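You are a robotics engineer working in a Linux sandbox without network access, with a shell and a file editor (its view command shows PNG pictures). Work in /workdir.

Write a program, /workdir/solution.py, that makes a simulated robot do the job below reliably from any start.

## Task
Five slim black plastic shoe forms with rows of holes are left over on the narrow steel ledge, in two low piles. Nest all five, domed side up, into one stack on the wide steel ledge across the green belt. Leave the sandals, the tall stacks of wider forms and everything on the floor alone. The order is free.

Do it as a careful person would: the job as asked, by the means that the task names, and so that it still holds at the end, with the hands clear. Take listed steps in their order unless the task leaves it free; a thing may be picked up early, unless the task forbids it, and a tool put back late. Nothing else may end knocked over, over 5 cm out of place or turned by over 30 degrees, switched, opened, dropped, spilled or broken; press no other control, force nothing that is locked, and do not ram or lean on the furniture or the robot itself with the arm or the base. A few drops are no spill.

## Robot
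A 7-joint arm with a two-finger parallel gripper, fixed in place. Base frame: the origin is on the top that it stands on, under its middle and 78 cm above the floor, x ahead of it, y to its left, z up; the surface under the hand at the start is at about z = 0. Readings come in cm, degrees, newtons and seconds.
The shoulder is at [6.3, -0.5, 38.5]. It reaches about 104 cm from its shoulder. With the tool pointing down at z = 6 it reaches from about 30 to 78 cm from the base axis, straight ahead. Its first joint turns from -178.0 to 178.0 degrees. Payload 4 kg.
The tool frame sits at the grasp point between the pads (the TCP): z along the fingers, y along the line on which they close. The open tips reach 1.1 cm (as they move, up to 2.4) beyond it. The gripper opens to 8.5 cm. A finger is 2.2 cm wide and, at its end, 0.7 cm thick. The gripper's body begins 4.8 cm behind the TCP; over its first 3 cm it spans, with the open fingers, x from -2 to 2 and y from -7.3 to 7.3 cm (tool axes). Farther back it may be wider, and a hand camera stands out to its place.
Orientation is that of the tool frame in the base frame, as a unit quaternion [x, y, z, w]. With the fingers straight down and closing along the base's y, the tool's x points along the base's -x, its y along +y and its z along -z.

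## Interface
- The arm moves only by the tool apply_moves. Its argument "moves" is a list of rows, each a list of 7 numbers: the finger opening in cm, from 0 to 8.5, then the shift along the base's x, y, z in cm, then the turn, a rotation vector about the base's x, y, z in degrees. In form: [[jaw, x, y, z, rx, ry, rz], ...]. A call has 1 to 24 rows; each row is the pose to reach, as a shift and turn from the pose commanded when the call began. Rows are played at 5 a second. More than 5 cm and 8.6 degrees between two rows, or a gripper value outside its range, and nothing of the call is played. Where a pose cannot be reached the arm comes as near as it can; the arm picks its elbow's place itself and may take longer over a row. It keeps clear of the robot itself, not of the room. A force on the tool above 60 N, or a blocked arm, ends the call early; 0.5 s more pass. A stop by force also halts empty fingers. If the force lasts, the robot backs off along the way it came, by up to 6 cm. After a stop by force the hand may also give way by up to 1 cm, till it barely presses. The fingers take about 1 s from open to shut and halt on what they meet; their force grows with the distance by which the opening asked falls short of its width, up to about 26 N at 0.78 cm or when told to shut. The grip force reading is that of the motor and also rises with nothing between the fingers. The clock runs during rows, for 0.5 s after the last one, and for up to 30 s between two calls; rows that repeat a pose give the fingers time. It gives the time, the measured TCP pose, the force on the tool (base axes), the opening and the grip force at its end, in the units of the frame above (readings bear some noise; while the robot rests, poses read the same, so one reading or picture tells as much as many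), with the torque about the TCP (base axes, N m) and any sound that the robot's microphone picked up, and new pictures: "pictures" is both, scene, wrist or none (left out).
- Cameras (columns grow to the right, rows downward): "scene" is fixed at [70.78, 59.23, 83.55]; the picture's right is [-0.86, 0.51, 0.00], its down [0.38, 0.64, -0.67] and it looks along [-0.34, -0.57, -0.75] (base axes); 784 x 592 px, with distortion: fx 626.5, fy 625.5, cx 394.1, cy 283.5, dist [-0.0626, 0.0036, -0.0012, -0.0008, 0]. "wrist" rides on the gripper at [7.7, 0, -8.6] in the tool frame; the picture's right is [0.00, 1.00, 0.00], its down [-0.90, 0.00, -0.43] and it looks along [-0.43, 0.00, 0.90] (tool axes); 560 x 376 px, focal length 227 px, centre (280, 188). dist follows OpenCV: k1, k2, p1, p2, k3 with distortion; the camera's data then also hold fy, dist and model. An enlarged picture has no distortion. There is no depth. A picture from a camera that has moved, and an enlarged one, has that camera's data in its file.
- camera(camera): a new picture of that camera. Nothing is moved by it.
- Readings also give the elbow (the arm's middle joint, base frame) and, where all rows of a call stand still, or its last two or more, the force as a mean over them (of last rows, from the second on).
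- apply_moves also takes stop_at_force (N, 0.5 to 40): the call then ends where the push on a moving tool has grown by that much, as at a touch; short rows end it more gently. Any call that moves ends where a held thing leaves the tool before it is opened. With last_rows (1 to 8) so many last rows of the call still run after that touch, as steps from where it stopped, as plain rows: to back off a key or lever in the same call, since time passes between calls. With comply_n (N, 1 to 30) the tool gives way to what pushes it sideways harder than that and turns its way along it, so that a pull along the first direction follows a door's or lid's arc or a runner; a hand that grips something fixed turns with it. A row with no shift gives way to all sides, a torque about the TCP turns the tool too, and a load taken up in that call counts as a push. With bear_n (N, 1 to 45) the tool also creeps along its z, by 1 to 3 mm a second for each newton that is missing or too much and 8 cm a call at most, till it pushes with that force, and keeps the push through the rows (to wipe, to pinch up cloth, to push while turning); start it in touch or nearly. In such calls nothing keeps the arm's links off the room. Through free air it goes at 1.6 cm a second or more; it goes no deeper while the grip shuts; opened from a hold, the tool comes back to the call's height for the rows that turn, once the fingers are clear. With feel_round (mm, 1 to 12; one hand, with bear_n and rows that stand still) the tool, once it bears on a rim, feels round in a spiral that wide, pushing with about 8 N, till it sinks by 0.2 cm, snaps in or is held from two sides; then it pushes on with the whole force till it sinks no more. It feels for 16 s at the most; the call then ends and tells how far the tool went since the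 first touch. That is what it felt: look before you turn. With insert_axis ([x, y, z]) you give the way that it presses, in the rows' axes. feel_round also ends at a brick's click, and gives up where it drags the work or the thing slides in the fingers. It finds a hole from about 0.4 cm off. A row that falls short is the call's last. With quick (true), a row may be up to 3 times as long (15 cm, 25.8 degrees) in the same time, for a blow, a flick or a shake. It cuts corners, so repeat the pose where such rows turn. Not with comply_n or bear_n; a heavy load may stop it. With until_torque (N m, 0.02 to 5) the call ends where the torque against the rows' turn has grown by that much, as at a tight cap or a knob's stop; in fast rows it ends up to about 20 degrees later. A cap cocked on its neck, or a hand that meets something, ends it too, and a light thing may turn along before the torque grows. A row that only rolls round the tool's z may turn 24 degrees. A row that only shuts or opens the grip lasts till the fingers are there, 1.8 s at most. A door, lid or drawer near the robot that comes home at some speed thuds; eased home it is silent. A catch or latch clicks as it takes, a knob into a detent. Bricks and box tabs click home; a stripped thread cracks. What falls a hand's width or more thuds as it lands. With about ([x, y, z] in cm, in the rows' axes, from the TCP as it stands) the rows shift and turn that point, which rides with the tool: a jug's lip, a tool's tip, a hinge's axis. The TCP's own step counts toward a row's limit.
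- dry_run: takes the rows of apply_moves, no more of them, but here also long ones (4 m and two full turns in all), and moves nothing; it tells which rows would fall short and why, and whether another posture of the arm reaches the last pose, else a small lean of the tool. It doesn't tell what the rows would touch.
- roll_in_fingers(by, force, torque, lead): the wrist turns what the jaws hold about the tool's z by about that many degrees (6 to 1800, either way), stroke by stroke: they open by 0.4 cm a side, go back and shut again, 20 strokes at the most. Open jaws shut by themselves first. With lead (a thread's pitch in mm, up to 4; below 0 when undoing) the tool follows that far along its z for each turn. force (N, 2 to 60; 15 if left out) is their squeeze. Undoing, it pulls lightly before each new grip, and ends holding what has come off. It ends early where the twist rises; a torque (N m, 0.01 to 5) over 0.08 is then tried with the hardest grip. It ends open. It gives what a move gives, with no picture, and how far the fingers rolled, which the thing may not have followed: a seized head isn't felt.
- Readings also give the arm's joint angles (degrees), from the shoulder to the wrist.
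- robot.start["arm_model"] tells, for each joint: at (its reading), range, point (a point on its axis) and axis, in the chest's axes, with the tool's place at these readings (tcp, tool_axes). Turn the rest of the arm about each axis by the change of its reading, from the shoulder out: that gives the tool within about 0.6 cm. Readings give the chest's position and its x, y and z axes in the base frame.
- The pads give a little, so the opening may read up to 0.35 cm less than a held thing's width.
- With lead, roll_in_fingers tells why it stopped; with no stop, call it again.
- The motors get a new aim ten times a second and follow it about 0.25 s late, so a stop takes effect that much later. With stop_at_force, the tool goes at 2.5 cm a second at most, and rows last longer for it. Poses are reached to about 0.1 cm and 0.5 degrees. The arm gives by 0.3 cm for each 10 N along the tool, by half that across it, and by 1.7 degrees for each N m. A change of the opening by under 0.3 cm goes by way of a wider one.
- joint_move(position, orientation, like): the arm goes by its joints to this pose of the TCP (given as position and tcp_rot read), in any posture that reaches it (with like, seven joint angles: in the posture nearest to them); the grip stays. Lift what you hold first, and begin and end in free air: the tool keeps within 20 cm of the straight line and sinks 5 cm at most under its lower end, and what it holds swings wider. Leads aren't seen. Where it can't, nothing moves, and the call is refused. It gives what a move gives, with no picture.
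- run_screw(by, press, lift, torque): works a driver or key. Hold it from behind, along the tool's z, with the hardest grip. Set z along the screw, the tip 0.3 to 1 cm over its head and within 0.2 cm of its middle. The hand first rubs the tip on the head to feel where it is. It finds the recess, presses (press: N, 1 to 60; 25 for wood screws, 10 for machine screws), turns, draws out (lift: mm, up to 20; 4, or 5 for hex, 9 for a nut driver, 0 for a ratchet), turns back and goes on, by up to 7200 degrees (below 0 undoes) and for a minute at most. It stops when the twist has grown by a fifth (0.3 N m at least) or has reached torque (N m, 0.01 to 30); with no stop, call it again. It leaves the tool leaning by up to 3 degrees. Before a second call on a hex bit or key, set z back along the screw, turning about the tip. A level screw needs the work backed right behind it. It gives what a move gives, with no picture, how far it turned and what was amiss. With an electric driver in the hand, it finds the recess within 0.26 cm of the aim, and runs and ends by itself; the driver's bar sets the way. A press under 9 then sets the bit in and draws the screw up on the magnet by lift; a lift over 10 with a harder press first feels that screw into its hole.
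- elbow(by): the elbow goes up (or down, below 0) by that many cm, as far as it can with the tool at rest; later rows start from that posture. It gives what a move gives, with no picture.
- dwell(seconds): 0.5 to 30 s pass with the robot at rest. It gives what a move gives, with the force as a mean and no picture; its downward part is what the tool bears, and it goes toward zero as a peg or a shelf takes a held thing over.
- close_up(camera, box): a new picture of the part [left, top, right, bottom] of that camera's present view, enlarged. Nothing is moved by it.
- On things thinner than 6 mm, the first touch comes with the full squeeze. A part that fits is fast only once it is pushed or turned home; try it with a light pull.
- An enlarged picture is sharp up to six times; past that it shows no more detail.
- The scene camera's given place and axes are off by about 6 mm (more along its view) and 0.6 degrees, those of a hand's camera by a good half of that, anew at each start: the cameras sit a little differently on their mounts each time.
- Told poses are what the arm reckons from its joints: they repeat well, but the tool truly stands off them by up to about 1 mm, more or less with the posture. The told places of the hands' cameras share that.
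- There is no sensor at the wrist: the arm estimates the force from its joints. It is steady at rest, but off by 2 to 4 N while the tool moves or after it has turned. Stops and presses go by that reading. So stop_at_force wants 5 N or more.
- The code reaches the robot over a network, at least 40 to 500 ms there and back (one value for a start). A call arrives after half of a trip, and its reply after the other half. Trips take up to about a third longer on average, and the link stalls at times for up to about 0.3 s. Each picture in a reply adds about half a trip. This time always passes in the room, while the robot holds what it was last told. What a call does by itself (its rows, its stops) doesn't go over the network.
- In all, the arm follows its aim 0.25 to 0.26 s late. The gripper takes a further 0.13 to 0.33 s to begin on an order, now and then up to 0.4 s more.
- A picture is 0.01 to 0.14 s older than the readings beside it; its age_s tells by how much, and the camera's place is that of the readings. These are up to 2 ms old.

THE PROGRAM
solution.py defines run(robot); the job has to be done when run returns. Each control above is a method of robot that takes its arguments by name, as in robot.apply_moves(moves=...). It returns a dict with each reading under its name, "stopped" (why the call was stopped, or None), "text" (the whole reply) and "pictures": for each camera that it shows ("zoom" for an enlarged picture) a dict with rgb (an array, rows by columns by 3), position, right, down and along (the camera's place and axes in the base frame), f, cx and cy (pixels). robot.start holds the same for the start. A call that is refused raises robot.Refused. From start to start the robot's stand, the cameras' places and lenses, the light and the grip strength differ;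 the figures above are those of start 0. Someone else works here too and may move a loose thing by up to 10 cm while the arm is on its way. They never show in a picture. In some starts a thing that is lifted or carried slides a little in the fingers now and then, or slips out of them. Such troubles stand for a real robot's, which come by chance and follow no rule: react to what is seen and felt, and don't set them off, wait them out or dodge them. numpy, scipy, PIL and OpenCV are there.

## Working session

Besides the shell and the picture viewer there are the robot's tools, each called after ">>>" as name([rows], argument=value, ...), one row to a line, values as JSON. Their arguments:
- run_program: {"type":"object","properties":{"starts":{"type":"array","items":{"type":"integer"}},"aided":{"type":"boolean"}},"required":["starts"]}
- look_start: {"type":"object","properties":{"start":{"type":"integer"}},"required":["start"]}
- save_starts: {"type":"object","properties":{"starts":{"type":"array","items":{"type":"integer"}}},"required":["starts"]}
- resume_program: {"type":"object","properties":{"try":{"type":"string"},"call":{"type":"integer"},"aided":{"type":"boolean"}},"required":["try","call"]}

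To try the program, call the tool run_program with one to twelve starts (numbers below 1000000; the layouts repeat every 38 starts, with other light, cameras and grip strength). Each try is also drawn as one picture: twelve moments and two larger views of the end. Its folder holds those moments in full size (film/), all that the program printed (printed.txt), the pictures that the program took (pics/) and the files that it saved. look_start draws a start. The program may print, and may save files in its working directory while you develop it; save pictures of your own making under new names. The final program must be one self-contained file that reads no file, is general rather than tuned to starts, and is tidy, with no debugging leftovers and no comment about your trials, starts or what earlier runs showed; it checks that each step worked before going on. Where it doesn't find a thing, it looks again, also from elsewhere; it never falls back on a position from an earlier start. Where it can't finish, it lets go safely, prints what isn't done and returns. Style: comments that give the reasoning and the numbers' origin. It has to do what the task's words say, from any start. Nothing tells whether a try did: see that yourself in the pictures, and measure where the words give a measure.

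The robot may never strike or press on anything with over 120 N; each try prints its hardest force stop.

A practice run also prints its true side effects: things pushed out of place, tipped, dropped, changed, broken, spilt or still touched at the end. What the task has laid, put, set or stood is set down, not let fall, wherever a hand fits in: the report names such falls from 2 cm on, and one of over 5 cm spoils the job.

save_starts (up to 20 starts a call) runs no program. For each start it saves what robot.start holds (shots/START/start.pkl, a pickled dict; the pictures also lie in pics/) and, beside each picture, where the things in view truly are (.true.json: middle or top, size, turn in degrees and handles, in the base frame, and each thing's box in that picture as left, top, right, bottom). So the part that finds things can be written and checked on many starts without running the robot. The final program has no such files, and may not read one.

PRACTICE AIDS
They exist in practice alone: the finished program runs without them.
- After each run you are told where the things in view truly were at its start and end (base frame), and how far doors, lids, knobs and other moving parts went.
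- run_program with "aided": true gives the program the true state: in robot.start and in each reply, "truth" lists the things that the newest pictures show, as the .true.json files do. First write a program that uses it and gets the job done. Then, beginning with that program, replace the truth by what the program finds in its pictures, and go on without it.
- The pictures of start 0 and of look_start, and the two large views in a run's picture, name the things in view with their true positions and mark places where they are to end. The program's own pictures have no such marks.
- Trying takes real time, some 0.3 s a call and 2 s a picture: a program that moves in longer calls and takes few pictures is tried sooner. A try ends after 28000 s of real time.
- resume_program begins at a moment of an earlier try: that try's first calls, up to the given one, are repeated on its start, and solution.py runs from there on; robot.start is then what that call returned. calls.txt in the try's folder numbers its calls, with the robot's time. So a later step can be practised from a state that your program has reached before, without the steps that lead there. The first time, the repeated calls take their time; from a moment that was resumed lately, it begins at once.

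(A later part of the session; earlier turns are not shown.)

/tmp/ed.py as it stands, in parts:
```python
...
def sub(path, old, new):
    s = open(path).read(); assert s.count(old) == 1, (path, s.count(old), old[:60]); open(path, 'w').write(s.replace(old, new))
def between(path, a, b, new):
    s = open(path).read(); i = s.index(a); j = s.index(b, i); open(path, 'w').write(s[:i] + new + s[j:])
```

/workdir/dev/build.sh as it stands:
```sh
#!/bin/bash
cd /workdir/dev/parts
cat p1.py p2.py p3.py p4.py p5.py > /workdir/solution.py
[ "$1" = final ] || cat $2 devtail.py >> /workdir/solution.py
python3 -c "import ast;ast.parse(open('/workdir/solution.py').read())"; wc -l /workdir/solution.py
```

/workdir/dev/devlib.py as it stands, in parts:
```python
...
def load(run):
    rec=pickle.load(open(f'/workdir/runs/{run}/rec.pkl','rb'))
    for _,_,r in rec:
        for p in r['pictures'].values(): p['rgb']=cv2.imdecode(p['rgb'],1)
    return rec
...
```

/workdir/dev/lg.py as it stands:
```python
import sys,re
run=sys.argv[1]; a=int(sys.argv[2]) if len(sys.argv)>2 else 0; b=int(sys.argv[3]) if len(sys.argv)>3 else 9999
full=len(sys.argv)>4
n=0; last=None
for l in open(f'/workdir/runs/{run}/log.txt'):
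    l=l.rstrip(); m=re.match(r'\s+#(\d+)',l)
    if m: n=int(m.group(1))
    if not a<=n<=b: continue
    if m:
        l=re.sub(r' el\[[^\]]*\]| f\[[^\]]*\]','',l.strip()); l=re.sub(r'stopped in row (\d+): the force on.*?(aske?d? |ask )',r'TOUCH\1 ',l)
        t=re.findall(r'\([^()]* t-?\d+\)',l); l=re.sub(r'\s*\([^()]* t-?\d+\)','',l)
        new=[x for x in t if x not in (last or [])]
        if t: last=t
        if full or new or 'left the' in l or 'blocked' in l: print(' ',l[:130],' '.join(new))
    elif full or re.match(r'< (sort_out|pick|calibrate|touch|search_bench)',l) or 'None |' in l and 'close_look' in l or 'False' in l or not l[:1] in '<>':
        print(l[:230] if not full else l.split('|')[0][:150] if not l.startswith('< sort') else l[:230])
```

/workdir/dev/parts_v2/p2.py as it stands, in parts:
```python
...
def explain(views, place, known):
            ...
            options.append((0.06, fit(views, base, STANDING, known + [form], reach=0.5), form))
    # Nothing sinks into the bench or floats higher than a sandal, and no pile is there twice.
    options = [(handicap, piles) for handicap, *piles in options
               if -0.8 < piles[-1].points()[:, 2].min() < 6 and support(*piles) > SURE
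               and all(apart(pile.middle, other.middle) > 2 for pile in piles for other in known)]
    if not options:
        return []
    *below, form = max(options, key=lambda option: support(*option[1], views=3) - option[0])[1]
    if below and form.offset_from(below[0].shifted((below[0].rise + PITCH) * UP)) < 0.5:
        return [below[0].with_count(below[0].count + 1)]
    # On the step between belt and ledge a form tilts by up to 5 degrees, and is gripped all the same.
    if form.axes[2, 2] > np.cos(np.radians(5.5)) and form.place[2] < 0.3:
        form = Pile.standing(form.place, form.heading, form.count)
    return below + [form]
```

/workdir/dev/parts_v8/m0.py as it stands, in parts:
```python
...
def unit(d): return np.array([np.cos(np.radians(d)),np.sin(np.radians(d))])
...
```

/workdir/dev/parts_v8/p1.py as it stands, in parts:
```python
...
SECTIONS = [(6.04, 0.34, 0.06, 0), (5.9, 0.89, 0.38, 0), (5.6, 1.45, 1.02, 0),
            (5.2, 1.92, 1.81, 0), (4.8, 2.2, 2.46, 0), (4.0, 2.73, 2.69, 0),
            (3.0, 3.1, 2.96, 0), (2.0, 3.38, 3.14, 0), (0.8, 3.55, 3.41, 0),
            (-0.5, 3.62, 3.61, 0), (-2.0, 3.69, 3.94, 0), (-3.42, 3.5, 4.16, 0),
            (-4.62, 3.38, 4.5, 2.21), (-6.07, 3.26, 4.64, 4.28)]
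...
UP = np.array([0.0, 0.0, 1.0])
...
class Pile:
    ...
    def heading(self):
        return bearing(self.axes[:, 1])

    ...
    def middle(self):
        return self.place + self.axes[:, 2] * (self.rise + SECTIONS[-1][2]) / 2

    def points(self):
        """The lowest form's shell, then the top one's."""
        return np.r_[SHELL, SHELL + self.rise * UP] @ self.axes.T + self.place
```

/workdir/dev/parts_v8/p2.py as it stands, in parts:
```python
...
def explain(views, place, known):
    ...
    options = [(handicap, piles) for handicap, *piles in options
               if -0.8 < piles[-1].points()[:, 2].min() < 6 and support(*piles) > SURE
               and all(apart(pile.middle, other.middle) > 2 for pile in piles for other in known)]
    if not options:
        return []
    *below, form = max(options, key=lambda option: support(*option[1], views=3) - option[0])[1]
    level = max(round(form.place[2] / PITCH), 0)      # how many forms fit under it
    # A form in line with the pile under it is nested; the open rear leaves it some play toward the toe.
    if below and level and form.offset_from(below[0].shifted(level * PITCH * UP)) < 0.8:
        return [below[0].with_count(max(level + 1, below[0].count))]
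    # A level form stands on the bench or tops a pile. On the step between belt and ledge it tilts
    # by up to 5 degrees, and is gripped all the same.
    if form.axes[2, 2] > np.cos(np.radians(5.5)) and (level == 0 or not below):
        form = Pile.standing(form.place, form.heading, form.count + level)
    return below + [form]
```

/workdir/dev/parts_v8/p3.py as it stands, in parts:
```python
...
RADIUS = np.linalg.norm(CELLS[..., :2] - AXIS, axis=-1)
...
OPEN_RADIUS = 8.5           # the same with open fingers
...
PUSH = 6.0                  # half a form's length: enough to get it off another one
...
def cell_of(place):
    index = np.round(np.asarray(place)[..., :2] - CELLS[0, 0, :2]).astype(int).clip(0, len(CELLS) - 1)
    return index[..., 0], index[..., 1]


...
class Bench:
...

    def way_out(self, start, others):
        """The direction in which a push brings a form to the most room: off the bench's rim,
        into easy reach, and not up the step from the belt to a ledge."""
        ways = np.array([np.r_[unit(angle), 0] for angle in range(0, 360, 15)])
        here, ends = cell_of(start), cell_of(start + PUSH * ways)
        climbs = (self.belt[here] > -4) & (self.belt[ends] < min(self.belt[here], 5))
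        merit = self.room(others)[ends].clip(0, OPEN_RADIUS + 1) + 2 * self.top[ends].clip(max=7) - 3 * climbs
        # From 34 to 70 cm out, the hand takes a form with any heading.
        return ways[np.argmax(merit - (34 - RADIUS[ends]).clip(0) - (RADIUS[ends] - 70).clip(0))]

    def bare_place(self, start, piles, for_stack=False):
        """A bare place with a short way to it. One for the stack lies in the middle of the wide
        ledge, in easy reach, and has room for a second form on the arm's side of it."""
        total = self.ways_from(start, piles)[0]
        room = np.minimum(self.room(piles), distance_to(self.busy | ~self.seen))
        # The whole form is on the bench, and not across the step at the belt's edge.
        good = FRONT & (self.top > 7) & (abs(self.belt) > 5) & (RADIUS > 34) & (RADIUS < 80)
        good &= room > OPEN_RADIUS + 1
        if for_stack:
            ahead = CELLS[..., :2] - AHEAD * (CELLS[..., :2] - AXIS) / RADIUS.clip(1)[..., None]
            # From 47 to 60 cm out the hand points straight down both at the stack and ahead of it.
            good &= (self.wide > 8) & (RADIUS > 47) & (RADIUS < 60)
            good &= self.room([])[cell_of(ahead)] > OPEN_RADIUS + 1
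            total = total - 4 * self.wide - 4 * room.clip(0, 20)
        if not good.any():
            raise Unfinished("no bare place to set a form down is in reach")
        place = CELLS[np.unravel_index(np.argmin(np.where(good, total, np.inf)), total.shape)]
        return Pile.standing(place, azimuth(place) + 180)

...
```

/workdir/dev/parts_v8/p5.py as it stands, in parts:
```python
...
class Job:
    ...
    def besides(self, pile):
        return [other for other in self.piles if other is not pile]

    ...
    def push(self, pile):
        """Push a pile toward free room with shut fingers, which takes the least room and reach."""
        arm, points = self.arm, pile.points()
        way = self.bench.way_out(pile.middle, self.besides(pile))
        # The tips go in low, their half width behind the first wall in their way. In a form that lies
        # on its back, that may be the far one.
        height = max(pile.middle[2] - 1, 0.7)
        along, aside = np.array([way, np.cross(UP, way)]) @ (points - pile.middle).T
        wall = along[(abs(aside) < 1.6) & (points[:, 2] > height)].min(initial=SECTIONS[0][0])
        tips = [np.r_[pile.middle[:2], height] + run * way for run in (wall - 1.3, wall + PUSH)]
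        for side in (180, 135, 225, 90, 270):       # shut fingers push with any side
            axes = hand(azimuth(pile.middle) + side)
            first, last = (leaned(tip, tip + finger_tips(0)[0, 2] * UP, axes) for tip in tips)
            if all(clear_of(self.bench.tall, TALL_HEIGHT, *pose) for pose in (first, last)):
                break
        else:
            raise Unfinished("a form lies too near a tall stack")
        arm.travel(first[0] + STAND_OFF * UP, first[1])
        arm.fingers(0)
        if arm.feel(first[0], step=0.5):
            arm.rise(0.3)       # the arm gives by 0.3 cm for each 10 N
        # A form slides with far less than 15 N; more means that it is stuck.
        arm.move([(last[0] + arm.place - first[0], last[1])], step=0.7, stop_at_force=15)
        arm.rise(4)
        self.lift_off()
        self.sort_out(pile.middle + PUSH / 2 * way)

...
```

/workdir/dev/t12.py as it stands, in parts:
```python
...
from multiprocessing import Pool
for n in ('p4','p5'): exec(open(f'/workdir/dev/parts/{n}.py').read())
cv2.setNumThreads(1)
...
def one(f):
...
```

```bash
cd /workdir; timeout 280 python3 dev/t12.py 2>&1 | tail -8
cat > /tmp/e1.py <<'EOF'
import sys; sys.path.insert(0,'/tmp')
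from ed import *
P='/workdir/dev/parts/'
sub(P+'p2.py','if below and level and form.offset_from','if below and form.offset_from')
between(P+'p3.py','    def way_out(','    def bare_place(','''    def way_out(self, pile, others):
        """The direction in which a push brings a pile to the most room: against no other thing,
        off the bench's rim, into easy reach, and not up the step from the belt to a ledge."""
        ways = np.array([np.r_[unit(angle), 0] for angle in range(0, 360, 15)])
        room, here, ends = self.room(others), cell_of(pile.middle), cell_of(pile.middle + PUSH * ways)
        rams = (room[cell_of(pile.points() + PUSH * ways[:, None])] < 1.5).mean(axis=1)     # a share of its shell
        climbs = (self.belt[here] > -4) & (self.belt[ends] < min(self.belt[here], 5))
        merit = room[ends].clip(0, OPEN_RADIUS + 1) - 50 * rams + 2 * self.top[ends].clip(max=7) - 3 * climbs
        # From 34 to 70 cm out, the hand takes a form with any heading.
        return ways[np.argmax(merit - (34 - RADIUS[ends]).clip(0) - (RADIUS[ends] - 70).clip(0))]

''')
sub(P+'p5.py','self.bench.way_out(pile.middle, self.besides(pile))','self.bench.way_out(pile, self.besides(pile))')
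sub(P+'p5.py','''        # The tips go in low, their half width behind the first wall in their way. In a form that lies
        # on its back, that may be the far one.
        height = max(pile.middle[2] - 1, 0.7)
        along, aside = np.array([way, np.cross(UP, way)]) @ (points - pile.middle).T
        wall = along[(abs(aside) < 1.6) & (points[:, 2] > height)].min(initial=SECTIONS[0][0])
''','''        # The tips go in low, their half width behind the first wall in their way. A form on its back
        # has no rear wall, and leaves room inside: there they push on the far wall if they can.
        height = max(pile.middle[2] - 1, 0.7)
        along, aside = np.array([way, np.cross(UP, way)]) @ (points - pile.middle).T
        inside = pile.on_back and way @ pile.axes[:, 1] > -0.3
        met = (abs(aside) < 1.6) & (points[:, 2] > height) & (along > (1.3 if inside else -np.inf))
        wall = along[met].min(initial=SECTIONS[0][0])
''')
EOF
python3 /tmp/e1.py; timeout 280 python3 dev/t12.py 2>&1 | tail -8
```

```text
017_start23_333 BAD 45s P(43.4,46.2,2.6 h-132 t0 n2 s0.99) P(42.8,45.6,4.5 h-132 t2 n1 s0.97) | (43.5,46.1,2.3 h-131 t0) (43.4,46.0,2.9 h-131 t0) (43.3,45.9,3.5 h-131 t0) (43.2,45.8,4.1 h-131 t0) (42.9,45.5,4.6 h-131 t1)
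018_start24_073 BAD 60s P(62.6,-7.3,2.3 h-175 t0 n1 s0.99) P(76.8,0.9,2.3 h124 t0 n1 s0.97) P(76.3,1.6,3.3 h123 t1 n1 s1.00) | (76.4,1.7,3.4 h123 t1) (76.6,1.3,2.9 h123 t0) (76.8,1.0,2.3 h123 t0) (62.6,-7.2,2.3 h-175 t0)
018_start27_099 BAD 28s P(43.6,47.2,2.3 h-131 t0 n1 s0.99) P(43.0,46.5,3.3 h-131 t1 n1 s0.99) | (43.6,47.3,2.3 h-131 t0) (43.3,46.9,2.9 h-131 t0) (43.0,46.6,3.4 h-131 t1)
021_start42_032 BAD 8s P(50.5,42.3,2.9 h-56 t0 n3 s0.93) P(50.4,42.5,3.2 h-57 t9 n1 s0.88) | (50.7,42.1,3.4 h-57 t1) (50.4,42.4,2.9 h-57 t0) (50.2,42.8,2.3 h-57 t0)
021_start42_224 BAD 8s P(65.6,-10.1,3.2 h172 t0 n4 s0.86) P(66.0,-10.2,4.9 h173 t9 n1 s1.00) | (65.3,-9.9,2.9 h172 t0) (65.8,-10.0,2.3 h172 t0) (65.0,-9.9,3.4 h172 t0) (66.1,-10.1,5.0 h172 t9)
021_start42_240 BAD 15s P(65.6,-10.0,2.9 h172 t0 n3 s0.00) P(50.6,-7.9,2.3 h-178 t0 n1 s0.95) P(50.7,-7.8,2.7 h178 t9 n1 s0.91) | (65.3,-9.9,2.9 h172 t0) (65.8,-10.0,2.3 h172 t0) (65.0,-9.9,3.4 h172 t0) (40.3,-6.4,1.3 h-30 t143) (50.8,-7.7,2.7 h178 t9)
22 of 28 max time 60
017_start23_333 BAD 45s P(43.4,46.2,2.6 h-132 t0 n2 s0.99) P(42.8,45.6,4.5 h-132 t2 n1 s0.97) | (43.5,46.1,2.3 h-131 t0) (43.4,46.0,2.9 h-131 t0) (43.3,45.9,3.5 h-131 t0) (43.2,45.8,4.1 h-131 t0) (42.9,45.5,4.6 h-131 t1)
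018_start24_073 BAD 58s P(62.6,-7.3,2.3 h-175 t0 n1 s0.99) P(76.8,0.9,2.3 h124 t0 n1 s0.97) P(76.3,1.6,3.3 h123 t1 n1 s1.00) | (76.4,1.7,3.4 h123 t1) (76.6,1.3,2.9 h123 t0) (76.8,1.0,2.3 h123 t0) (62.6,-7.2,2.3 h-175 t0)
018_start27_099 BAD 26s P(43.6,47.2,2.3 h-131 t0 n1 s0.99) P(43.0,46.5,3.3 h-131 t1 n1 s0.99) | (43.6,47.3,2.3 h-131 t0) (43.3,46.9,2.9 h-131 t0) (43.0,46.6,3.4 h-131 t1)
021_start42_032 BAD 8s P(50.5,42.3,2.9 h-56 t0 n3 s0.93) P(50.4,42.5,3.2 h-57 t9 n1 s0.88) | (50.7,42.1,3.4 h-57 t1) (50.4,42.4,2.9 h-57 t0) (50.2,42.8,2.3 h-57 t0)
021_start42_224 BAD 8s P(65.6,-10.1,3.2 h172 t0 n4 s0.86) P(66.0,-10.2,4.9 h173 t9 n1 s1.00) | (65.3,-9.9,2.9 h172 t0) (65.8,-10.0,2.3 h172 t0) (65.0,-9.9,3.4 h172 t0) (66.1,-10.1,5.0 h172 t9)
021_start42_240 BAD 14s P(65.6,-10.0,2.9 h172 t0 n3 s0.00) P(50.6,-7.9,2.3 h-178 t0 n1 s0.95) P(50.7,-7.8,2.7 h178 t9 n1 s0.91) | (65.3,-9.9,2.9 h172 t0) (65.8,-10.0,2.3 h172 t0) (65.0,-9.9,3.4 h172 t0) (40.3,-6.4,1.3 h-30 t143) (50.8,-7.7,2.7 h178 t9)
22 of 28 max time 58
```

```bash
cd /workdir; dev/build.sh dev; sed -n '95,99p;141,145p' runs/025_start58/calls.txt | cut -c1-150
```

```text
1408 /workdir/solution.py
95 342.5 s apply_moves
96 346.8 s apply_moves
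97 351.0 s apply_moves
98 357.4 s apply_moves
99 360.2 s apply_moves
141 499.5 s apply_moves
142 504.0 s apply_moves
143 508.4 s apply_moves
144 515.4 s apply_moves
145 518.5 s apply_moves
```

>>> resume_program(try="025_start58", call=86, aided=true)

```text
start 58: the program ran to its end; ended at 1168 s after 284 calls; force stops 0; side effects: none; picture: runs/026_start58/film.png
truly, at the start (base frame, cm): slim shoe form middle [77.6, 1.8, 3.6], turned 33.0 degrees; wide steel ledge top [8.8, 12.4, 0.0], turned 45.0 degrees; slim shoe form middle [77.6, 1.9, 2.9], turned 33.0 degrees; slim shoe form middle [77.6, 1.9, 2.3], turned 33.0 degrees; slim shoe form middle [63.6, -14.9, 3.0], turned 92.0 degrees; slim shoe form middle [63.6, -14.9, 2.3], turned 92.0 degrees; sandal strap middle [58.3, 17.7, 5.7], turned to -0.0 degrees (shut 0.0, open 125.0); sandal strap middle [68.2, 25.9, 5.7], turned to -0.0 degrees (shut 0.0, open 125.0); sandal middle [59.8, 16.4, 3.5], turned 43.0 degrees; sandal middle [68.9, 24.1, 3.5], turned 28.0 degrees; sandal strap middle [45.5, 2.1, 5.7], turned to -0.0 degrees (shut 0.0, open 125.0)
truly, at the end (base frame, cm): slim shoe form middle [43.6, 47.1, 2.3], turned 142.0 degrees; wide steel ledge top [8.8, 12.4, 0.0], turned 45.0 degrees; slim shoe form middle [43.5, 47.0, 2.9], turned 142.0 degrees; slim shoe form middle [43.5, 47.0, 3.5], turned 142.0 degrees; slim shoe form middle [43.6, 47.0, 4.1], turned 142.0 degrees; slim shoe form middle [43.6, 47.0, 4.7], turned 142.0 degrees; sandal strap middle [66.9, 24.8, 5.7], turned to -0.0 degrees (shut 0.0, open 125.0); sandal strap middle [58.3, 17.7, 5.7], turned to -0.0 degrees (shut 0.0, open 125.0); sandal middle [67.9, 23.1, 3.5], turned 37.0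 degrees; sandal middle [59.8, 16.4, 3.5], turned 43.0 degrees
truly, parts that move: sandal strap turns from 0 (shut) to 125 (open) degrees: -0 at the start, -0 to -0 on the way, -0 at the end; sandal strap turns from 0 (shut) to 125 (open) degrees: -0 at the start, -0 to -0 on the way, -0 at the end; sandal strap turns from 0 (shut) to 125 (open) degrees: -0 at the start, -0 to -0 on the way, -0 at the end; sandal strap turns from 0 (shut) to 125 (open) degrees: -0 at the start, -0 to -0 on the way, -0 at the end; sandal strap turns from 0 (shut) to 125 (open) degrees: -0 at the start, -0 to -0 on the way, -0 at the end; sandal strap turns from 0 (shut) to 125 (open) degrees: -0 at the start, -0 to -0 on the way, -0 at the end; sandal strap turns from 0 (shut) to 125 (open) degrees: -0 at the start, -0 to -0 on the way, -0 at the end; sandal strap turns from 0 (shut) to 125 (open) degrees: -0 at the start, -0 to -0 on the way, -0 at the end
Done: all 5 forms are nested on the wide ledge.
calls 284 {'sort_out': 13, 'pinch': 2, 'push': 1, 'turn_over': 1, 'pick': 8} lost 1
```

>>> resume_program(try="025_start58", call=143, aided=true)

```text
start 58: the program ran to its end; ended at 2106 s after 511 calls; force stops 0; side effects: none; picture: runs/027_start58/film.png
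truly, at the start (base frame, cm): slim shoe form middle [77.6, 1.8, 3.6], turned 33.0 degrees; wide steel ledge top [8.8, 12.4, 0.0], turned 45.0 degrees; slim shoe form middle [77.6, 1.9, 2.9], turned 33.0 degrees; slim shoe form middle [77.6, 1.9, 2.3], turned 33.0 degrees; slim shoe form middle [63.6, -14.9, 3.0], turned 92.0 degrees; slim shoe form middle [63.6, -14.9, 2.3], turned 92.0 degrees; sandal strap middle [58.3, 17.7, 5.7], turned to -0.0 degrees (shut 0.0, open 125.0); sandal strap middle [68.2, 25.9, 5.7], turned to -0.0 degrees (shut 0.0, open 125.0); sandal middle [59.8, 16.4, 3.5], turned 43.0 degrees; sandal middle [68.9, 24.1, 3.5], turned 28.0 degrees; sandal strap middle [45.5, 2.1, 5.7], turned to -0.0 degrees (shut 0.0, open 125.0)
truly, at the end (base frame, cm): slim shoe form middle [44.8, 49.1, 2.3], turned 142.0 degrees; wide steel ledge top [8.8, 12.4, 0.0], turned 45.0 degrees; slim shoe form middle [44.5, 48.8, 2.9], turned 142.0 degrees; slim shoe form middle [44.4, 48.6, 4.0], turned 142.0 degrees; slim shoe form middle [44.5, 48.7, 3.5], turned 142.0 degrees; slim shoe form middle [44.4, 48.6, 4.6], turned 142.0 degrees
truly, parts that move: sandal strap turns from 0 (shut) to 125 (open) degrees: -0 at the start, -0 to -0 on the way, -0 at the end; sandal strap turns from 0 (shut) to 125 (open) degrees: -0 at the start, -0 to -0 on the way, -0 at the end; sandal strap turns from 0 (shut) to 125 (open) degrees: -0 at the start, -0 to -0 on the way, -0 at the end; sandal strap turns from 0 (shut) to 125 (open) degrees: -0 at the start, -0 to -0 on the way, -0 at the end; sandal strap turns from 0 (shut) to 125 (open) degrees: -0 at the start, -0 to -0 on the way, -0 at the end; sandal strap turns from 0 (shut) to 125 (open) degrees: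 -0 at the start, -0 to -0 on the way, -0 at the end; sandal strap turns from 0 (shut) to 125 (open) degrees: -0 at the start, -0 to -0 on the way, -0 at the end; sandal strap turns from 0 (shut) to 125 (open) degrees: -0 at the start, -0 to -0 on the way, -0 at the end
Done: all 5 forms are nested on the wide ledge.
calls 511 {'sort_out': 22, 'pinch': 2, 'push': 1, 'turn_over': 1, 'pick': 15, 'account_for_all': 3} lost 2
```

```bash
cd /workdir; python3 dev/lh.py 026_start58 | cut -c1-230 | head -60; echo; python3 dev/lh.py 027_start58 | cut -c1-230 | head -110
```

```text
8 SO  [(63.5,-14.8 h-178 n2)] 
       true (78.3,14.4,1.3 y-178 t169) (77.5,1.8,2.9 y32) (77.5,1.8,2.3 y32) (63.6,-14.9,3.0 y92) (63.6,-14.9,2.3 y92)
12 SO  [(63.5,-14.8 h-178 n2) (77.5,1.9 h121 n2) (78.2,15.0,3.5 h92 t169 n1)] 
16 SO  [(63.5,-14.8 h-178 n2) (77.3,1.8 h121 n2) (78.1,14.9,3.4 h92 t169 n1)] 
20 SO  [(77.3,1.8 h121 n2) (78.1,14.9,3.4 h92 t169 n1) (63.5,-14.8 h-178 n2)] 
24 SO  [(63.5,-14.8 h-178 n2) (77.5,1.9 h121 n2) (78.3,15.0,3.5 h92 t169 n1)] 
28 SO  [(63.5,-14.8 h-178 n2) (77.4,1.9 h121 n2) (78.1,14.9,3.5 h92 t169 n1)] 
30 pinch [(78.1,14.9,3.5 h92 t169 n1)]
33 < pinch None 
39 SO  [(63.5,-14.8 h-178 n2) (77.4,1.8 h121 n2) (78.2,15.0,3.4 h92 t168 n1)] 
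       true (78.3,14.4,1.3 y-178 t168) (77.5,1.8,2.9 y32) (77.5,1.8,2.3 y32) (63.6,-14.9,3.0 y92) (63.6,-14.9,2.3 y92)
41 push [(78.2,15.0,3.4 h92 t168 n1)]
51 SO  [(63.5,-14.8 h-178 n2) (77.4,1.8 h121 n2) (81.2,16.7,3.4 h104 t168 n1)] 
       true (81.4,16.2,1.3 y-165 t168) (77.5,1.8,2.9 y32) (77.5,1.8,2.3 y32) (63.6,-14.9,3.0 y92) (63.6,-14.9,2.3 y92)
53 pinch [(81.2,16.7,3.4 h104 t168 n1)]
61 turn_over [(48.0,45.0 h135 n1)]
74 SO  [(63.5,-14.8 h-178 n2) (77.4,1.8 h121 n2) (47.1,45.2 h-47 n1)] 
       true (47.2,45.2,2.3 y-137) (77.5,1.8,2.9 y32) (77.5,1.8,2.3 y32) (63.6,-14.9,3.0 y92) (63.6,-14.9,2.3 y92)
83 pick [(47.2,45.3 h-47 n1)]
109 pick [(77.4,1.9 h121 n2)]
120 SO  [(63.5,-14.8 h-178 n2) (42.9,46.0 h-129 n1) (77.4,1.9 h121 n1) (47.3,34.4 h-139 n1)] 
       true (42.9,46.0,2.3 y141) (47.4,34.3,2.3 y132) (77.3,1.7,2.3 y31) (63.6,-14.9,3.0 y92) (63.6,-14.9,2.3 y92)
129 pick [(47.3,34.3 h-139 n1)]
157 pick [(77.1,1.8 h121 n1)]
  ! #163 apply22 t845.4 p[86.23, 12.16, 5.77] w5.04 J7 -17 stopped in row 10: the held thing left the tool; the co
169 SO  [(63.5,-14.8 h-178 n2) (43.0,46.3 h-129 n2) (85.9,13.0 h155 n1)] 
       true (43.1,46.3,2.3 y141) (43.1,46.3,2.9 y141) (86.0,12.9,2.3 y65) (63.6,-14.9,3.0 y92) (63.6,-14.9,2.3 y92)
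178 pick [(86.0,13.1 h155 n1)]
207 pick [(63.6,-14.9 h-178 n2)]
229 SO  [(63.6,-14.9 h-178 n1) (43.4,47.0 h-129 n4)] 
       true (43.6,47.0,2.3 y142) (43.5,46.8,2.9 y142) (43.5,46.9,3.5 y142) (43.3,46.7,4.1 y142) (63.6,-14.9,2.3 y92)
238 pick [(63.6,-14.9 h-178 n1)]
246 < nest False 
253 SO  [(32.3,33.3 h-127 n1) (43.5,46.9 h-129 n4)] 
       true (43.6,47.0,2.3 y142) (43.5,46.8,2.9 y142) (43.5,46.9,3.5 y142) (43.3,46.7,4.1 y142) (32.5,33.2,2.3 y144)
262 pick [(32.4,33.3 h-127 n1)]

8 SO  [(63.6,-14.8 h-178 n2)] 
       true (71.9,11.7,1.0 y160 t167) (77.3,0.8,2.9 y41) (77.3,0.8,2.3 y41) (63.6,-14.9,2.9 y92) (63.6,-14.9,2.3 y92)
12 SO  [(63.6,-14.8 h-178 n2) (77.2,0.7 h131 n2) (71.8,12.3,3.1 h69 t167 n1)] 
16 SO  [(63.6,-14.8 h-178 n2) (77.3,0.9 h131 n2) (71.9,12.5,3.2 h69 t167 n1)] 
20 SO  [(77.3,0.9 h131 n2) (71.9,12.5,3.2 h69 t167 n1) (63.6,-14.8 h-178 n2)] 
24 SO  [(63.6,-14.8 h-178 n2) (77.3,0.8 h131 n2) (71.8,12.4,3.2 h69 t167 n1)] 
28 SO  [(63.6,-14.8 h-178 n2) (77.3,0.9 h131 n2) (71.9,12.5,3.3 h69 t166 n1)] 
30 pinch [(71.9,12.5,3.3 h69 t166 n1)]
33 < pinch None 
39 SO  [(63.6,-14.8 h-178 n2) (77.3,0.8 h131 n2) (71.8,12.3,3.2 h69 t167 n1)] 
41 push [(71.8,12.3,3.2 h69 t167 n1)]
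51 SO  [(63.6,-14.8 h-178 n2) (77.2,0.8 h131 n2) (74.5,13.3,3.3 h94 t164 n1)] 
       true (74.8,12.7,1.2 y-175 t165) (77.3,0.8,2.9 y41) (77.3,0.8,2.3 y41) (63.6,-14.9,2.9 y92) (63.6,-14.9,2.3 y92)
53 pinch [(74.5,13.3,3.3 h94 t164 n1)]
61 turn_over [(46.0,46.0 h135 n1)]
74 SO  [(63.6,-14.8 h-178 n2) (77.2,0.8 h131 n2) (45.1,47.1 h-43 n1)] 
       true (45.2,47.0,2.3 y-133) (77.3,0.8,2.9 y41) (77.3,0.8,2.3 y41) (63.6,-14.9,2.9 y92) (63.6,-14.9,2.3 y92)
83 pick [(45.2,47.2 h-43 n1)]
109 pick [(77.2,0.8 h131 n2)]
137 pick [(77.1,0.7 h131 n1)]
161 SO  [(63.6,-14.8 h-178 n2) (43.4,46.7 h-128 n3)] 
       true (43.5,46.7,2.3 y142) (43.4,46.6,2.9 y142) (43.1,46.2,3.4 y142) (63.6,-14.9,2.9 y92) (63.6,-14.9,2.3 y92)
170 pick [(63.6,-14.9 h-179 n2)]
192 SO  [(63.6,-14.9 h-179 n1) (43.6,47.3 h-130 n1) (42.9,46.5,1.6 h-130 t2 n1)] 
       true (43.7,47.2,2.3 y141) (43.6,47.1,2.9 y141) (43.3,46.7,3.4 y141) (43.0,46.4,3.9 y141 t1) (63.7,-14.9,2.3 y92)
194 pick [(42.9,46.5,1.6 h-130 t2 n1)]
  ! #198 apply19 t1189.9 p[40.06, 32.43, 3.73] w5.04 J7 30 stopped in row 16: the held thing left the tool; the co
204 SO  [(63.6,-14.9 h-179 n1) (43.6,47.3 h-130 n1) (46.3,35.4 h-150 n1)] 
       true (43.6,47.4,2.3 y142) (43.4,47.2,2.9 y142) (43.2,46.8,3.4 y142) (46.4,35.3,2.3 y121) (63.7,-14.9,2.3 y92)
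204 account_for_all []
236 pick [(46.4,35.4 h-150 n1)]
244 < nest False 
251 SO  [(63.7,-14.9 h-179 n1) (32.7,36.0 h-132 n1) (43.6,47.5 h-129 n1) (43.1,46.9,1.1 h-129 t1 n1)] 
       true (43.6,47.4,2.3 y142) (43.4,47.1,2.9 y142) (43.1,46.8,3.4 y141 t1) (32.8,35.9,2.3 y139) (63.7,-14.9,2.3 y91)
253 pick [(43.1,46.9,1.1 h-129 t1 n1)]
268 account_for_all []
307 pick [(32.8,36.0 h-132 n1)]
329 SO  [(63.7,-14.9 h-179 n1) (57.9,46.0 h-139 n1) (43.8,47.9 h-128 n3)] 
       true (43.9,47.9,2.3 y142) (43.7,47.6,2.9 y142) (58.1,45.9,2.3 y131) (43.5,47.4,3.4 y142) (63.8,-14.9,2.3 y91)
338 pick [(58.0,46.0 h-139 n1)]
344 < nest False 
351 SO  [(63.7,-14.9 h-179 n1) (36.1,38.5 h-131 n1) (43.9,48.0 h-129 n3)] 
       true (43.9,47.9,2.3 y142) (43.7,47.6,2.9 y142) (36.2,38.5,2.3 y140) (43.5,47.4,3.4 y142) (63.8,-14.9,2.3 y91)
360 pick [(36.2,38.5 h-131 n1)]
376 SO  [(63.7,-14.9 h-179 n1) (43.9,48.1 h-129 n1) (44.1,48.3,2.7 h-129 t9 n1)] 
       true (44.1,48.0,2.3 y142) (43.8,47.7,2.9 y142) (44.4,48.5,5.0 y141 t9) (43.6,47.5,3.4 y142) (63.8,-14.9,2.3 y91)
378 pick [(44.1,48.3,2.7 h-129 t9 n1)]
398 SO  [(63.7,-14.9 h-179 n1) (44.3,48.6 h-129 n4)] 
       true (44.4,48.6,2.3 y142) (44.2,48.3,2.9 y142) (44.1,48.2,4.0 y142) (44.1,48.2,3.5 y142) (63.8,-14.9,2.3 y91)
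407 pick [(63.8,-14.9 h-179 n1)]
  ! #414 apply22 t1830.5 p[75.15, 41.62, 6.28] w5.01 J7 4 stopped in row 13: the held thing left the tool; the com
420 SO  [(44.3,48.6 h-129 n4) (77.3,42.0 h-171 n1)] 
       true (44.4,48.6,2.3 y142) (44.2,48.3,2.9 y142) (44.1,48.2,4.0 y142) (44.1,48.2,3.5 y142) (77.4,41.9,2.0 y100)
429 pick [(77.4,42.0 h-171 n1)]
438 < nest False 
445 SO  [(44.3,48.6 h-129 n4) (34.9,37.1 h-131 n1)] 
       true (44.4,48.6,2.3 y142) (44.2,48.3,2.9 y142) (44.1,48.2,4.0 y142) (44.1,48.2,3.5 y142) (35.0,37.0,2.3 y140)
454 pick [(35.0,37.1 h-131 n1)]
460 < nest False 
467 SO  [(34.5,36.6 h-131 n1) (44.4,48.6 h-128 n4)] 
       true (44.4,48.6,2.3 y142) (44.2,48.3,2.9 y142) (44.1,48.2,4.0 y142) (44.1,48.2,3.5 y142) (34.6,36.4,2.3 y139)
476 pick [(34.6,36.5 h-131 n1)]
498 SO  [(44.6,49.1 h-129 n5)] 
       true (44.8,49.1,2.3 y142) (44.5,48.7,2.9 y142) (44.4,48.6,4.0 y142) (44.5,48.7,3.5 y142) (44.4,48.6,4.6 y142)
498 account_for_all []
508 SO  [(44.7,49.1 h-128 n5)] 
       true (44.8,49.1,2.3 y142) (44.5,48.8,2.9 y142) (44.4,48.6,4.0 y142) (44.5,48.7,3.5 y142) (44.4,48.6,4.6 y142)
```

```bash
cd /workdir; cat > dev/nests.py <<'EOF'
"""For each nest: the held form's true pose against the tool, and the result."""
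import sys,pickle,glob,re
import numpy as np
from scipy.spatial.transform import Rotation as R
for run in sys.argv[1:]:
  for d in sorted(glob.glob(f'/workdir/runs/{run}*')):
    try: rec=pickle.load(open(d+'/rec.pkl','rb'))
    except Exception: continue
    n=0; ev=[]
    for l in open(d+'/log.txt'):
        m=re.match(r'\s+#(\d+)',l)
        if m: n=int(m.group(1))
        if l.startswith('> lined_up'): ev.append([n,l,None])
        if l.startswith('< nest') and ev and ev[-1][2] is None: ev[-1][2]=(n,'True' in l.split('|')[0])
    for n,l,(n2,ok) in [e for e in ev if e[2]]:
        if not ok: continue
        r=rec[n-1][2]; T=[t for t in r['truth'] if t['name'].startswith('slim')]
        p=np.array(r['position']); A=R.from_quat(r['tcp_rot']).as_matrix()
        if not T: continue
        h=min(T,key=lambda t:np.linalg.norm(np.array(t['centre'])-p))
        rel=(np.array(h['centre'])-p)@A
        st=[t for t in T if t is not h and np.linalg.norm(np.array(t['centre'][:2])-p[:2])<14]
        # after
        aft=None
        for k in range(n2,min(n2+6,len(rec))):
            if rec[k][2].get('pictures'):
                aft=[t for t in rec[k][2]['truth'] if t['name'].startswith('slim') and np.linalg.norm(np.array(t['centre'][:2])-np.array(rec[n2-1][2]['position'][:2]))<6]; break
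        if not aft or not st: continue
        aft.sort(key=lambda t:t['centre'][2]); st.sort(key=lambda t:t['centre'][2])
        u=np.array([np.cos(np.radians(st[0]['yaw']+90)),np.sin(np.radians(st[0]['yaw']+90)),0])
        b=np.array(st[0]['centre']); pe=np.array(rec[n2-1][2]['position'])
        print(d[-11:],n,'rel',rel.round(2),'tilt %.0f'%h['tilt'],'w%.2f'%r['gripper_width'],'before',[round(float((np.array(t['centre'])-b)@u),1) for t in st],'held at end %.2f z%.2f'%((pe+A@rel-b)@u,(pe+A@rel)[2]-st[-1]['centre'][2]),'after',[round(float((np.array(t['centre'])-b)@u),1) for t in aft])
EOF
python3 dev/nests.py 027 026 025_start6 025_start59 | cut -c1-200
```

```text
027_start58 116 rel [-1.74 -0.07 -1.13] tilt 3 w7.44 before [0.0] held at end -0.31 z0.72 after [-0.4, -0.3]
027_start58 146 rel [-1.77 -0.01 -0.77] tilt 0 w7.29 before [0.0, 0.1] held at end -0.44 z2.05 after [-0.4, -0.3, 0.2]
027_start58 177 rel [-1.89  0.59 -0.25] tilt 11 w7.08 before [0.0, 0.1, 0.6] held at end -0.22 z1.21 after [-0.5, -0.4, 0.1, 0.5]
027_start58 314 rel [-1.81  0.02 -0.76] tilt 0 w7.32 before [0.0, 0.4] held at end -0.39 z0.71 after [-0.6, -0.1, 0.0]
027_start58 367 rel [-1.82  0.06 -0.76] tilt 0 w7.32 before [0.0, 0.4, 0.6] held at end -0.48 z1.48 after [-0.2, 0.2, 0.5, -0.8]
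027_start58 383 rel [-1.65  0.05 -1.33] tilt 1 w7.44 before [0.0, 0.5, 0.8] held at end -0.17 z0.65 after [-0.6, -0.1, -0.1, -0.1]
027_start58 483 rel [-1.89  0.04 -0.82] tilt 0 w7.32 before [0.0, 0.4, 0.5, 0.5] held at end -0.29 z0.92 after [-0.6, -0.1, -0.1, -0.1, 0.0]
026_start58 136 rel [-1.8   0.04 -0.76] tilt 0 w7.32 before [0.0] held at end -0.39 z0.64 after [-0.4, -0.4]
026_start58 186 rel [-1.38 -0.02 -1.14] tilt 0 w7.32 before [0.0, 0.0] held at end -0.37 z0.60 after [-0.2, -0.2, -0.4]
026_start58 214 rel [-1.73  0.1  -0.99] tilt 1 w7.44 before [0.0, 0.1, 0.1] held at end -0.39 z0.68 after [-0.4, -0.2, -0.3, 0.0]
026_start58 269 rel [-1.87  0.06 -0.76] tilt 0 w7.32 before [0.0, 0.2, 0.1, 0.4] held at end -0.14 z0.66 after [-0.1, 0.1, 0.1, 0.0, -0.1]
025_start60 168 rel [-1.87 -0.01 -0.78] tilt 0 w7.28 before [0.0] held at end -0.38 z0.75 after [-0.4, -0.4]
025_start60 197 rel [-1.81 -0.05 -0.75] tilt 0 w7.32 before [0.0, 0.0] held at end -0.32 z0.69 after [-0.3, -0.3, -0.3]
025_start60 292 rel [-1.78 -0.15 -0.56] tilt 3 w7.24 before [0.0, 0.0, 0.0] held at end -0.60 z0.63 after [-0.4, -0.4, -0.5, -0.3]
025_start60 323 rel [-1.95 -0.04 -0.11] tilt 0 w7.08 before [0.0, 0.1, 0.1, 0.2] held at end -0.17 z0.71 after [-0.1, -0.1, 0.0, -0.1, 0.0]
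025_start61 153 rel [-1.85  0.05 -0.74] tilt 0 w7.32 before [0.0] held at end -0.32 z0.64 after [-0.3, -0.3]
025_start61 181 rel [-1.84  0.42 -0.52] tilt 8 w7.16 before [0.0, -0.1] held at end -0.37 z1.16 after [-0.2, -0.2, 0.2]
025_start61 488 rel [-1.89  0.02 -0.76] tilt 0 w7.32 before [0.0, 0.4] held at end -0.23 z2.80 after [-3.5, -3.2, 0.3]
025_start61 510 rel [-1.9   0.01 -0.69] tilt 0 w7.40 before [0.0, 0.4] held at end -0.24 z0.72 after [-0.6, -0.1, -0.1]
025_start61 538 rel [-1.87  0.01 -0.81] tilt 1 w7.28 before [0.0, 0.4, 0.5] held at end -0.25 z0.63 after [-0.4, 0.0, -0.1, -0.1]
025_start59 191 rel [-1.68  0.03 -0.88] tilt 0 w7.32 before [0.0] held at end -0.21 z0.75 after [-0.2, -0.1]
025_start59 221 rel [-1.78  0.06 -0.82] tilt 0 w7.28 before [0.0, 0.0] held at end -0.21 z0.72 after [-0.2, -0.0, -0.0]
025_start59 249 rel [-1.8  -0.07 -1.05] tilt 3 w7.41 before [0.0, 0.1, 0.1] held at end -0.29 z0.75 after [-0.3, -0.2, -0.2, -0.2]
025_start59 279 rel [-1.72  0.08 -0.81] tilt 0 w7.28 before [0.0, 0.1, 0.1, 0.2] held at end -0.31 z0.76 after [-0.3, -0.1, -0.1, -0.1, -0.1]
```

```bash
cd /workdir; python3 dev/lg.py 027_start58 144 152 f | cut -c1-260; echo; python3 dev/lg.py 027_start58 366 371 f | cut -c1-260; echo;  python3 dev/lg.py 025_start61 487 493 f | cut -c1-260; python3 dev/nests.py 019 023 024 | awk '{print}' | grep -v "z0\.[5-8]" | cut -c1-200; python3 dev/nests.py 019 023 024 | wc -l
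```

```text
  #144 apply22 t1007.6 p[41.35, 31.87, 4.17] w7.29 J7 31 
  #145 apply5 t1009.5 p[34.66, 35.82, 4.11] w7.29 J7 31 
< carry True 
> nest [P(-1.9,0.0,1.6 h180 t178 n1.00 s0.00) P(43.2,46.3,0.0 h-129 t0 n2.00 s0.97)]
  #146 apply5 t1011.3 p[38.04, 39.99, 4.89] w7.29 J7 27 PIC (43.3,46.3,2.3 y141 t0) (43.2,46.3,2.9 y141 t0) (36.9,38.6,5.6 y141 t0) (63.6,-14.9,2.9 y92 t0) (63.6,-14.9,2.3 y92 t0)
> lined_up [P(-1.9,0.0,1.6 h180 t178 n1.00 s0.00) P(43.2,46.3,0.0 h-129 t0 n2.00 s0.97)]
< lined_up True 
  #147 apply6 t1013.7 p[44.58, 48.09, 4.83] w6.57 J7 19 
  #148 apply7 t1015.5 p[44.65, 48.09, 4.24] w6.57 J7 19 stopped in row 4: the force on the tool changed by as much as was aske 
< nest True 
  #149 apply3 t1017.4 p[44.65, 48.1, 4.24] w8.52 J7 19 
  #150 apply2 t1018.8 p[44.51, 47.92, 9.26] w8.52 J7 18 
  #151 apply3 t1020.2 p[44.51, 47.93, 9.24] w8.52 J7 18 
> count_by_touch [P(43.2,46.3,0.0 h-129 t0 n3.00 s0.00)]
> close_look [P(43.2,46.3,0.0 h-129 t0 n3.00 s0.00) arr]
  #152 apply2 t1021.5 p[43.16, 46.39, 12.08] w8.52 J7 18 PIC (43.5,46.6,2.3 y142 t0) (43.4,46.6,2.9 y142 t0) (43.1,46.2,3.5 y142 t0)
< close_look P(43.4,46.6,0.0 h-128 t0 n3.80 s0.97) 
> touch [P(43.4,46.6,0.0 h-128 t0 n3.80 s0.97)]

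  #366 apply5 t1659.3 p[35.41, 37.32, 4.65] w7.32 J7 12 
< carry True 
> nest [P(-1.8,0.0,1.6 h180 t180 n1.00 s0.00) P(43.9,48.0,0.0 h-129 t0 n3.00 s0.00)]
  #367 apply5 t1661.2 p[38.81, 41.64, 5.44] w7.32 J7 10 PIC (43.9,47.9,2.3 y142 t0) (43.7,47.6,2.9 y142 t0) (37.7,40.2,6.2 y141 t0) (43.5,47.4,3.4 y142 t0) (63.8,-14.9,2.3 y91 t0)
> lined_up [P(-1.8,0.0,1.6 h180 t180 n1.00 s0.00) P(43.9,48.0,0.0 h-129 t0 n3.00 s0.00)]
< lined_up True 
  #368 apply6 t1663.6 p[45.29, 49.54, 5.37] w7.32 J7 6 
  #369 apply7 t1666.0 p[45.35, 49.68, 4.12] w7.29 J7 7 stopped in row 7: the force on the tool changed by as much as was aske 
< nest True 
  #370 apply3 t1667.8 p[45.27, 49.7, 4.11] w8.52 J7 7 
  #371 apply2 t1669.1 p[45.26, 49.65, 9.09] w8.52 J7 7 

  #487 apply2 t1714.2 p[35.03, 35.37, 3.96] w7.32 J7 19 
< carry True 
> nest [P(-1.8,0.0,1.6 h180 t180 n1.00 s0.00) P(44.1,45.7,0.0 h-131 t0 n2.00 s0.00)]
  #488 apply5 t1716.0 p[38.74, 39.53, 4.74] w7.32 J7 17 PIC (61.6,-7.7,-75.7 y-93 t0) (44.0,45.7,2.3 y139 t0) (43.7,45.4,2.9 y139 t0) (59.5,46.6,2.3 y126 t0) (37.5,38.1,5.5 y139 t0)
> lined_up [P(-1.8,0.0,1.6 h180 t180 n1.00 s0.00) P(44.1,45.7,0.0 h-131 t0 n2.00 s0.00)]
< lined_up True 
  #489 apply6 t1718.7 p[45.45, 47.31, 4.94] w5.84 J7 11 
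  #490 apply8 t1720.1 p[45.42, 47.28, 4.94] w5.84 J7 11 stopped in row 3: the force on the tool changed by as much as was aske 
< nest True 
  #491 apply3 t1722.1 p[45.43, 47.29, 4.94] w8.53 J7 11 
  #492 apply2 t1723.4 p[45.47, 47.31, 9.96] w8.53 J7 10 
  #493 apply3 t1724.8 p[45.45, 47.3, 9.93] w8.53 J7 10 
> count_by_touch [P(44.1,45.7,0.0 h-131 t0 n3.00 s0.00)]
> close_look [P(44.1,45.7,0.0 h-131 t0 n3.00 s0.00) arr]
019_start30 74 rel [-1.95  0.48 -0.3 ] tilt 11 w7.08 before [0.0] held at end -0.25 z1.11 after [-0.1, 0.1]
019_start35 55 rel [-1.73 -0.56 -0.4 ] tilt 12 w7.08 before [0.0] held at end -0.46 z1.25 after [-0.2, 0.2]
024_start56 195 rel [-1.98  0.01 -0.73] tilt 0 w7.32 before [0.0, 1.0] held at end -0.29 z1.54 after [-0.1, 0.9, -0.6]
024_start56 258 rel [-1.9  -0.03 -0.7 ] tilt 0 w7.28 before [0.0, 1.1] held at end -0.31 z1.57 after [0.0, 0.9, -0.6]
90
```

```bash
cd /workdir; python3 - <<'EOF'
import re
P='/workdir/dev/parts/'
for n in range(1,6):
    s=open(P+f'p{n}.py').read(); print(n, repr(s[:40]), repr(s[-30:]))
EOF
```

```text
1 '"""Nest the five slim shoe forms into on' ' @ self.axes.T + self.place\n\n\n'
2 '# --------------------------------------' 'el)\n    return below + [form]\n'
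3 '# --------------------------------------' '   return found[len(known):]\n\n'
4 '# --------------------------------------' '  self.call("elbow", by=15)\n\n\n'
5 '# --------------------------------------' '_go()\n    print(job.report())\n'
```

```bash
cd /workdir; printf '\n\n' >> dev/parts/p2.py; printf '\n' >> dev/parts/p3.py; dev/build.sh final; cp -r dev/parts dev/parts_v9; awk 'length>120' solution.py | wc -l; grep -n -B3 -A1 "^# ------" solution.py | head -50; python3 -c "import solution" && rm -rf __pycache__; grep -n "truth\|pickle\|open(" solution.py; md5sum solution.py
```

```text
1369 /workdir/solution.py
0
20-
21-FORMS = 5
22-
23:# ---------------------------------------------------------------- the forms
24-
--
133-        return np.r_[SHELL, SHELL + self.rise * UP] @ self.axes.T + self.place
134-
135-
136:# ---------------------------------------------------------------- seeing
137-
--
395-    return below + [form]
396-
397-
398:# ---------------------------------------------------------------- the bench
399-
--
670-    return found[len(known):]
671-
672-
673:# ---------------------------------------------------------------- the arm
674-
--
812-            self.call("elbow", by=15)
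813-
814-
815:# ---------------------------------------------------------------- the job
816-
f5960ce42d1eadf39517c11951201d21  solution.py
```

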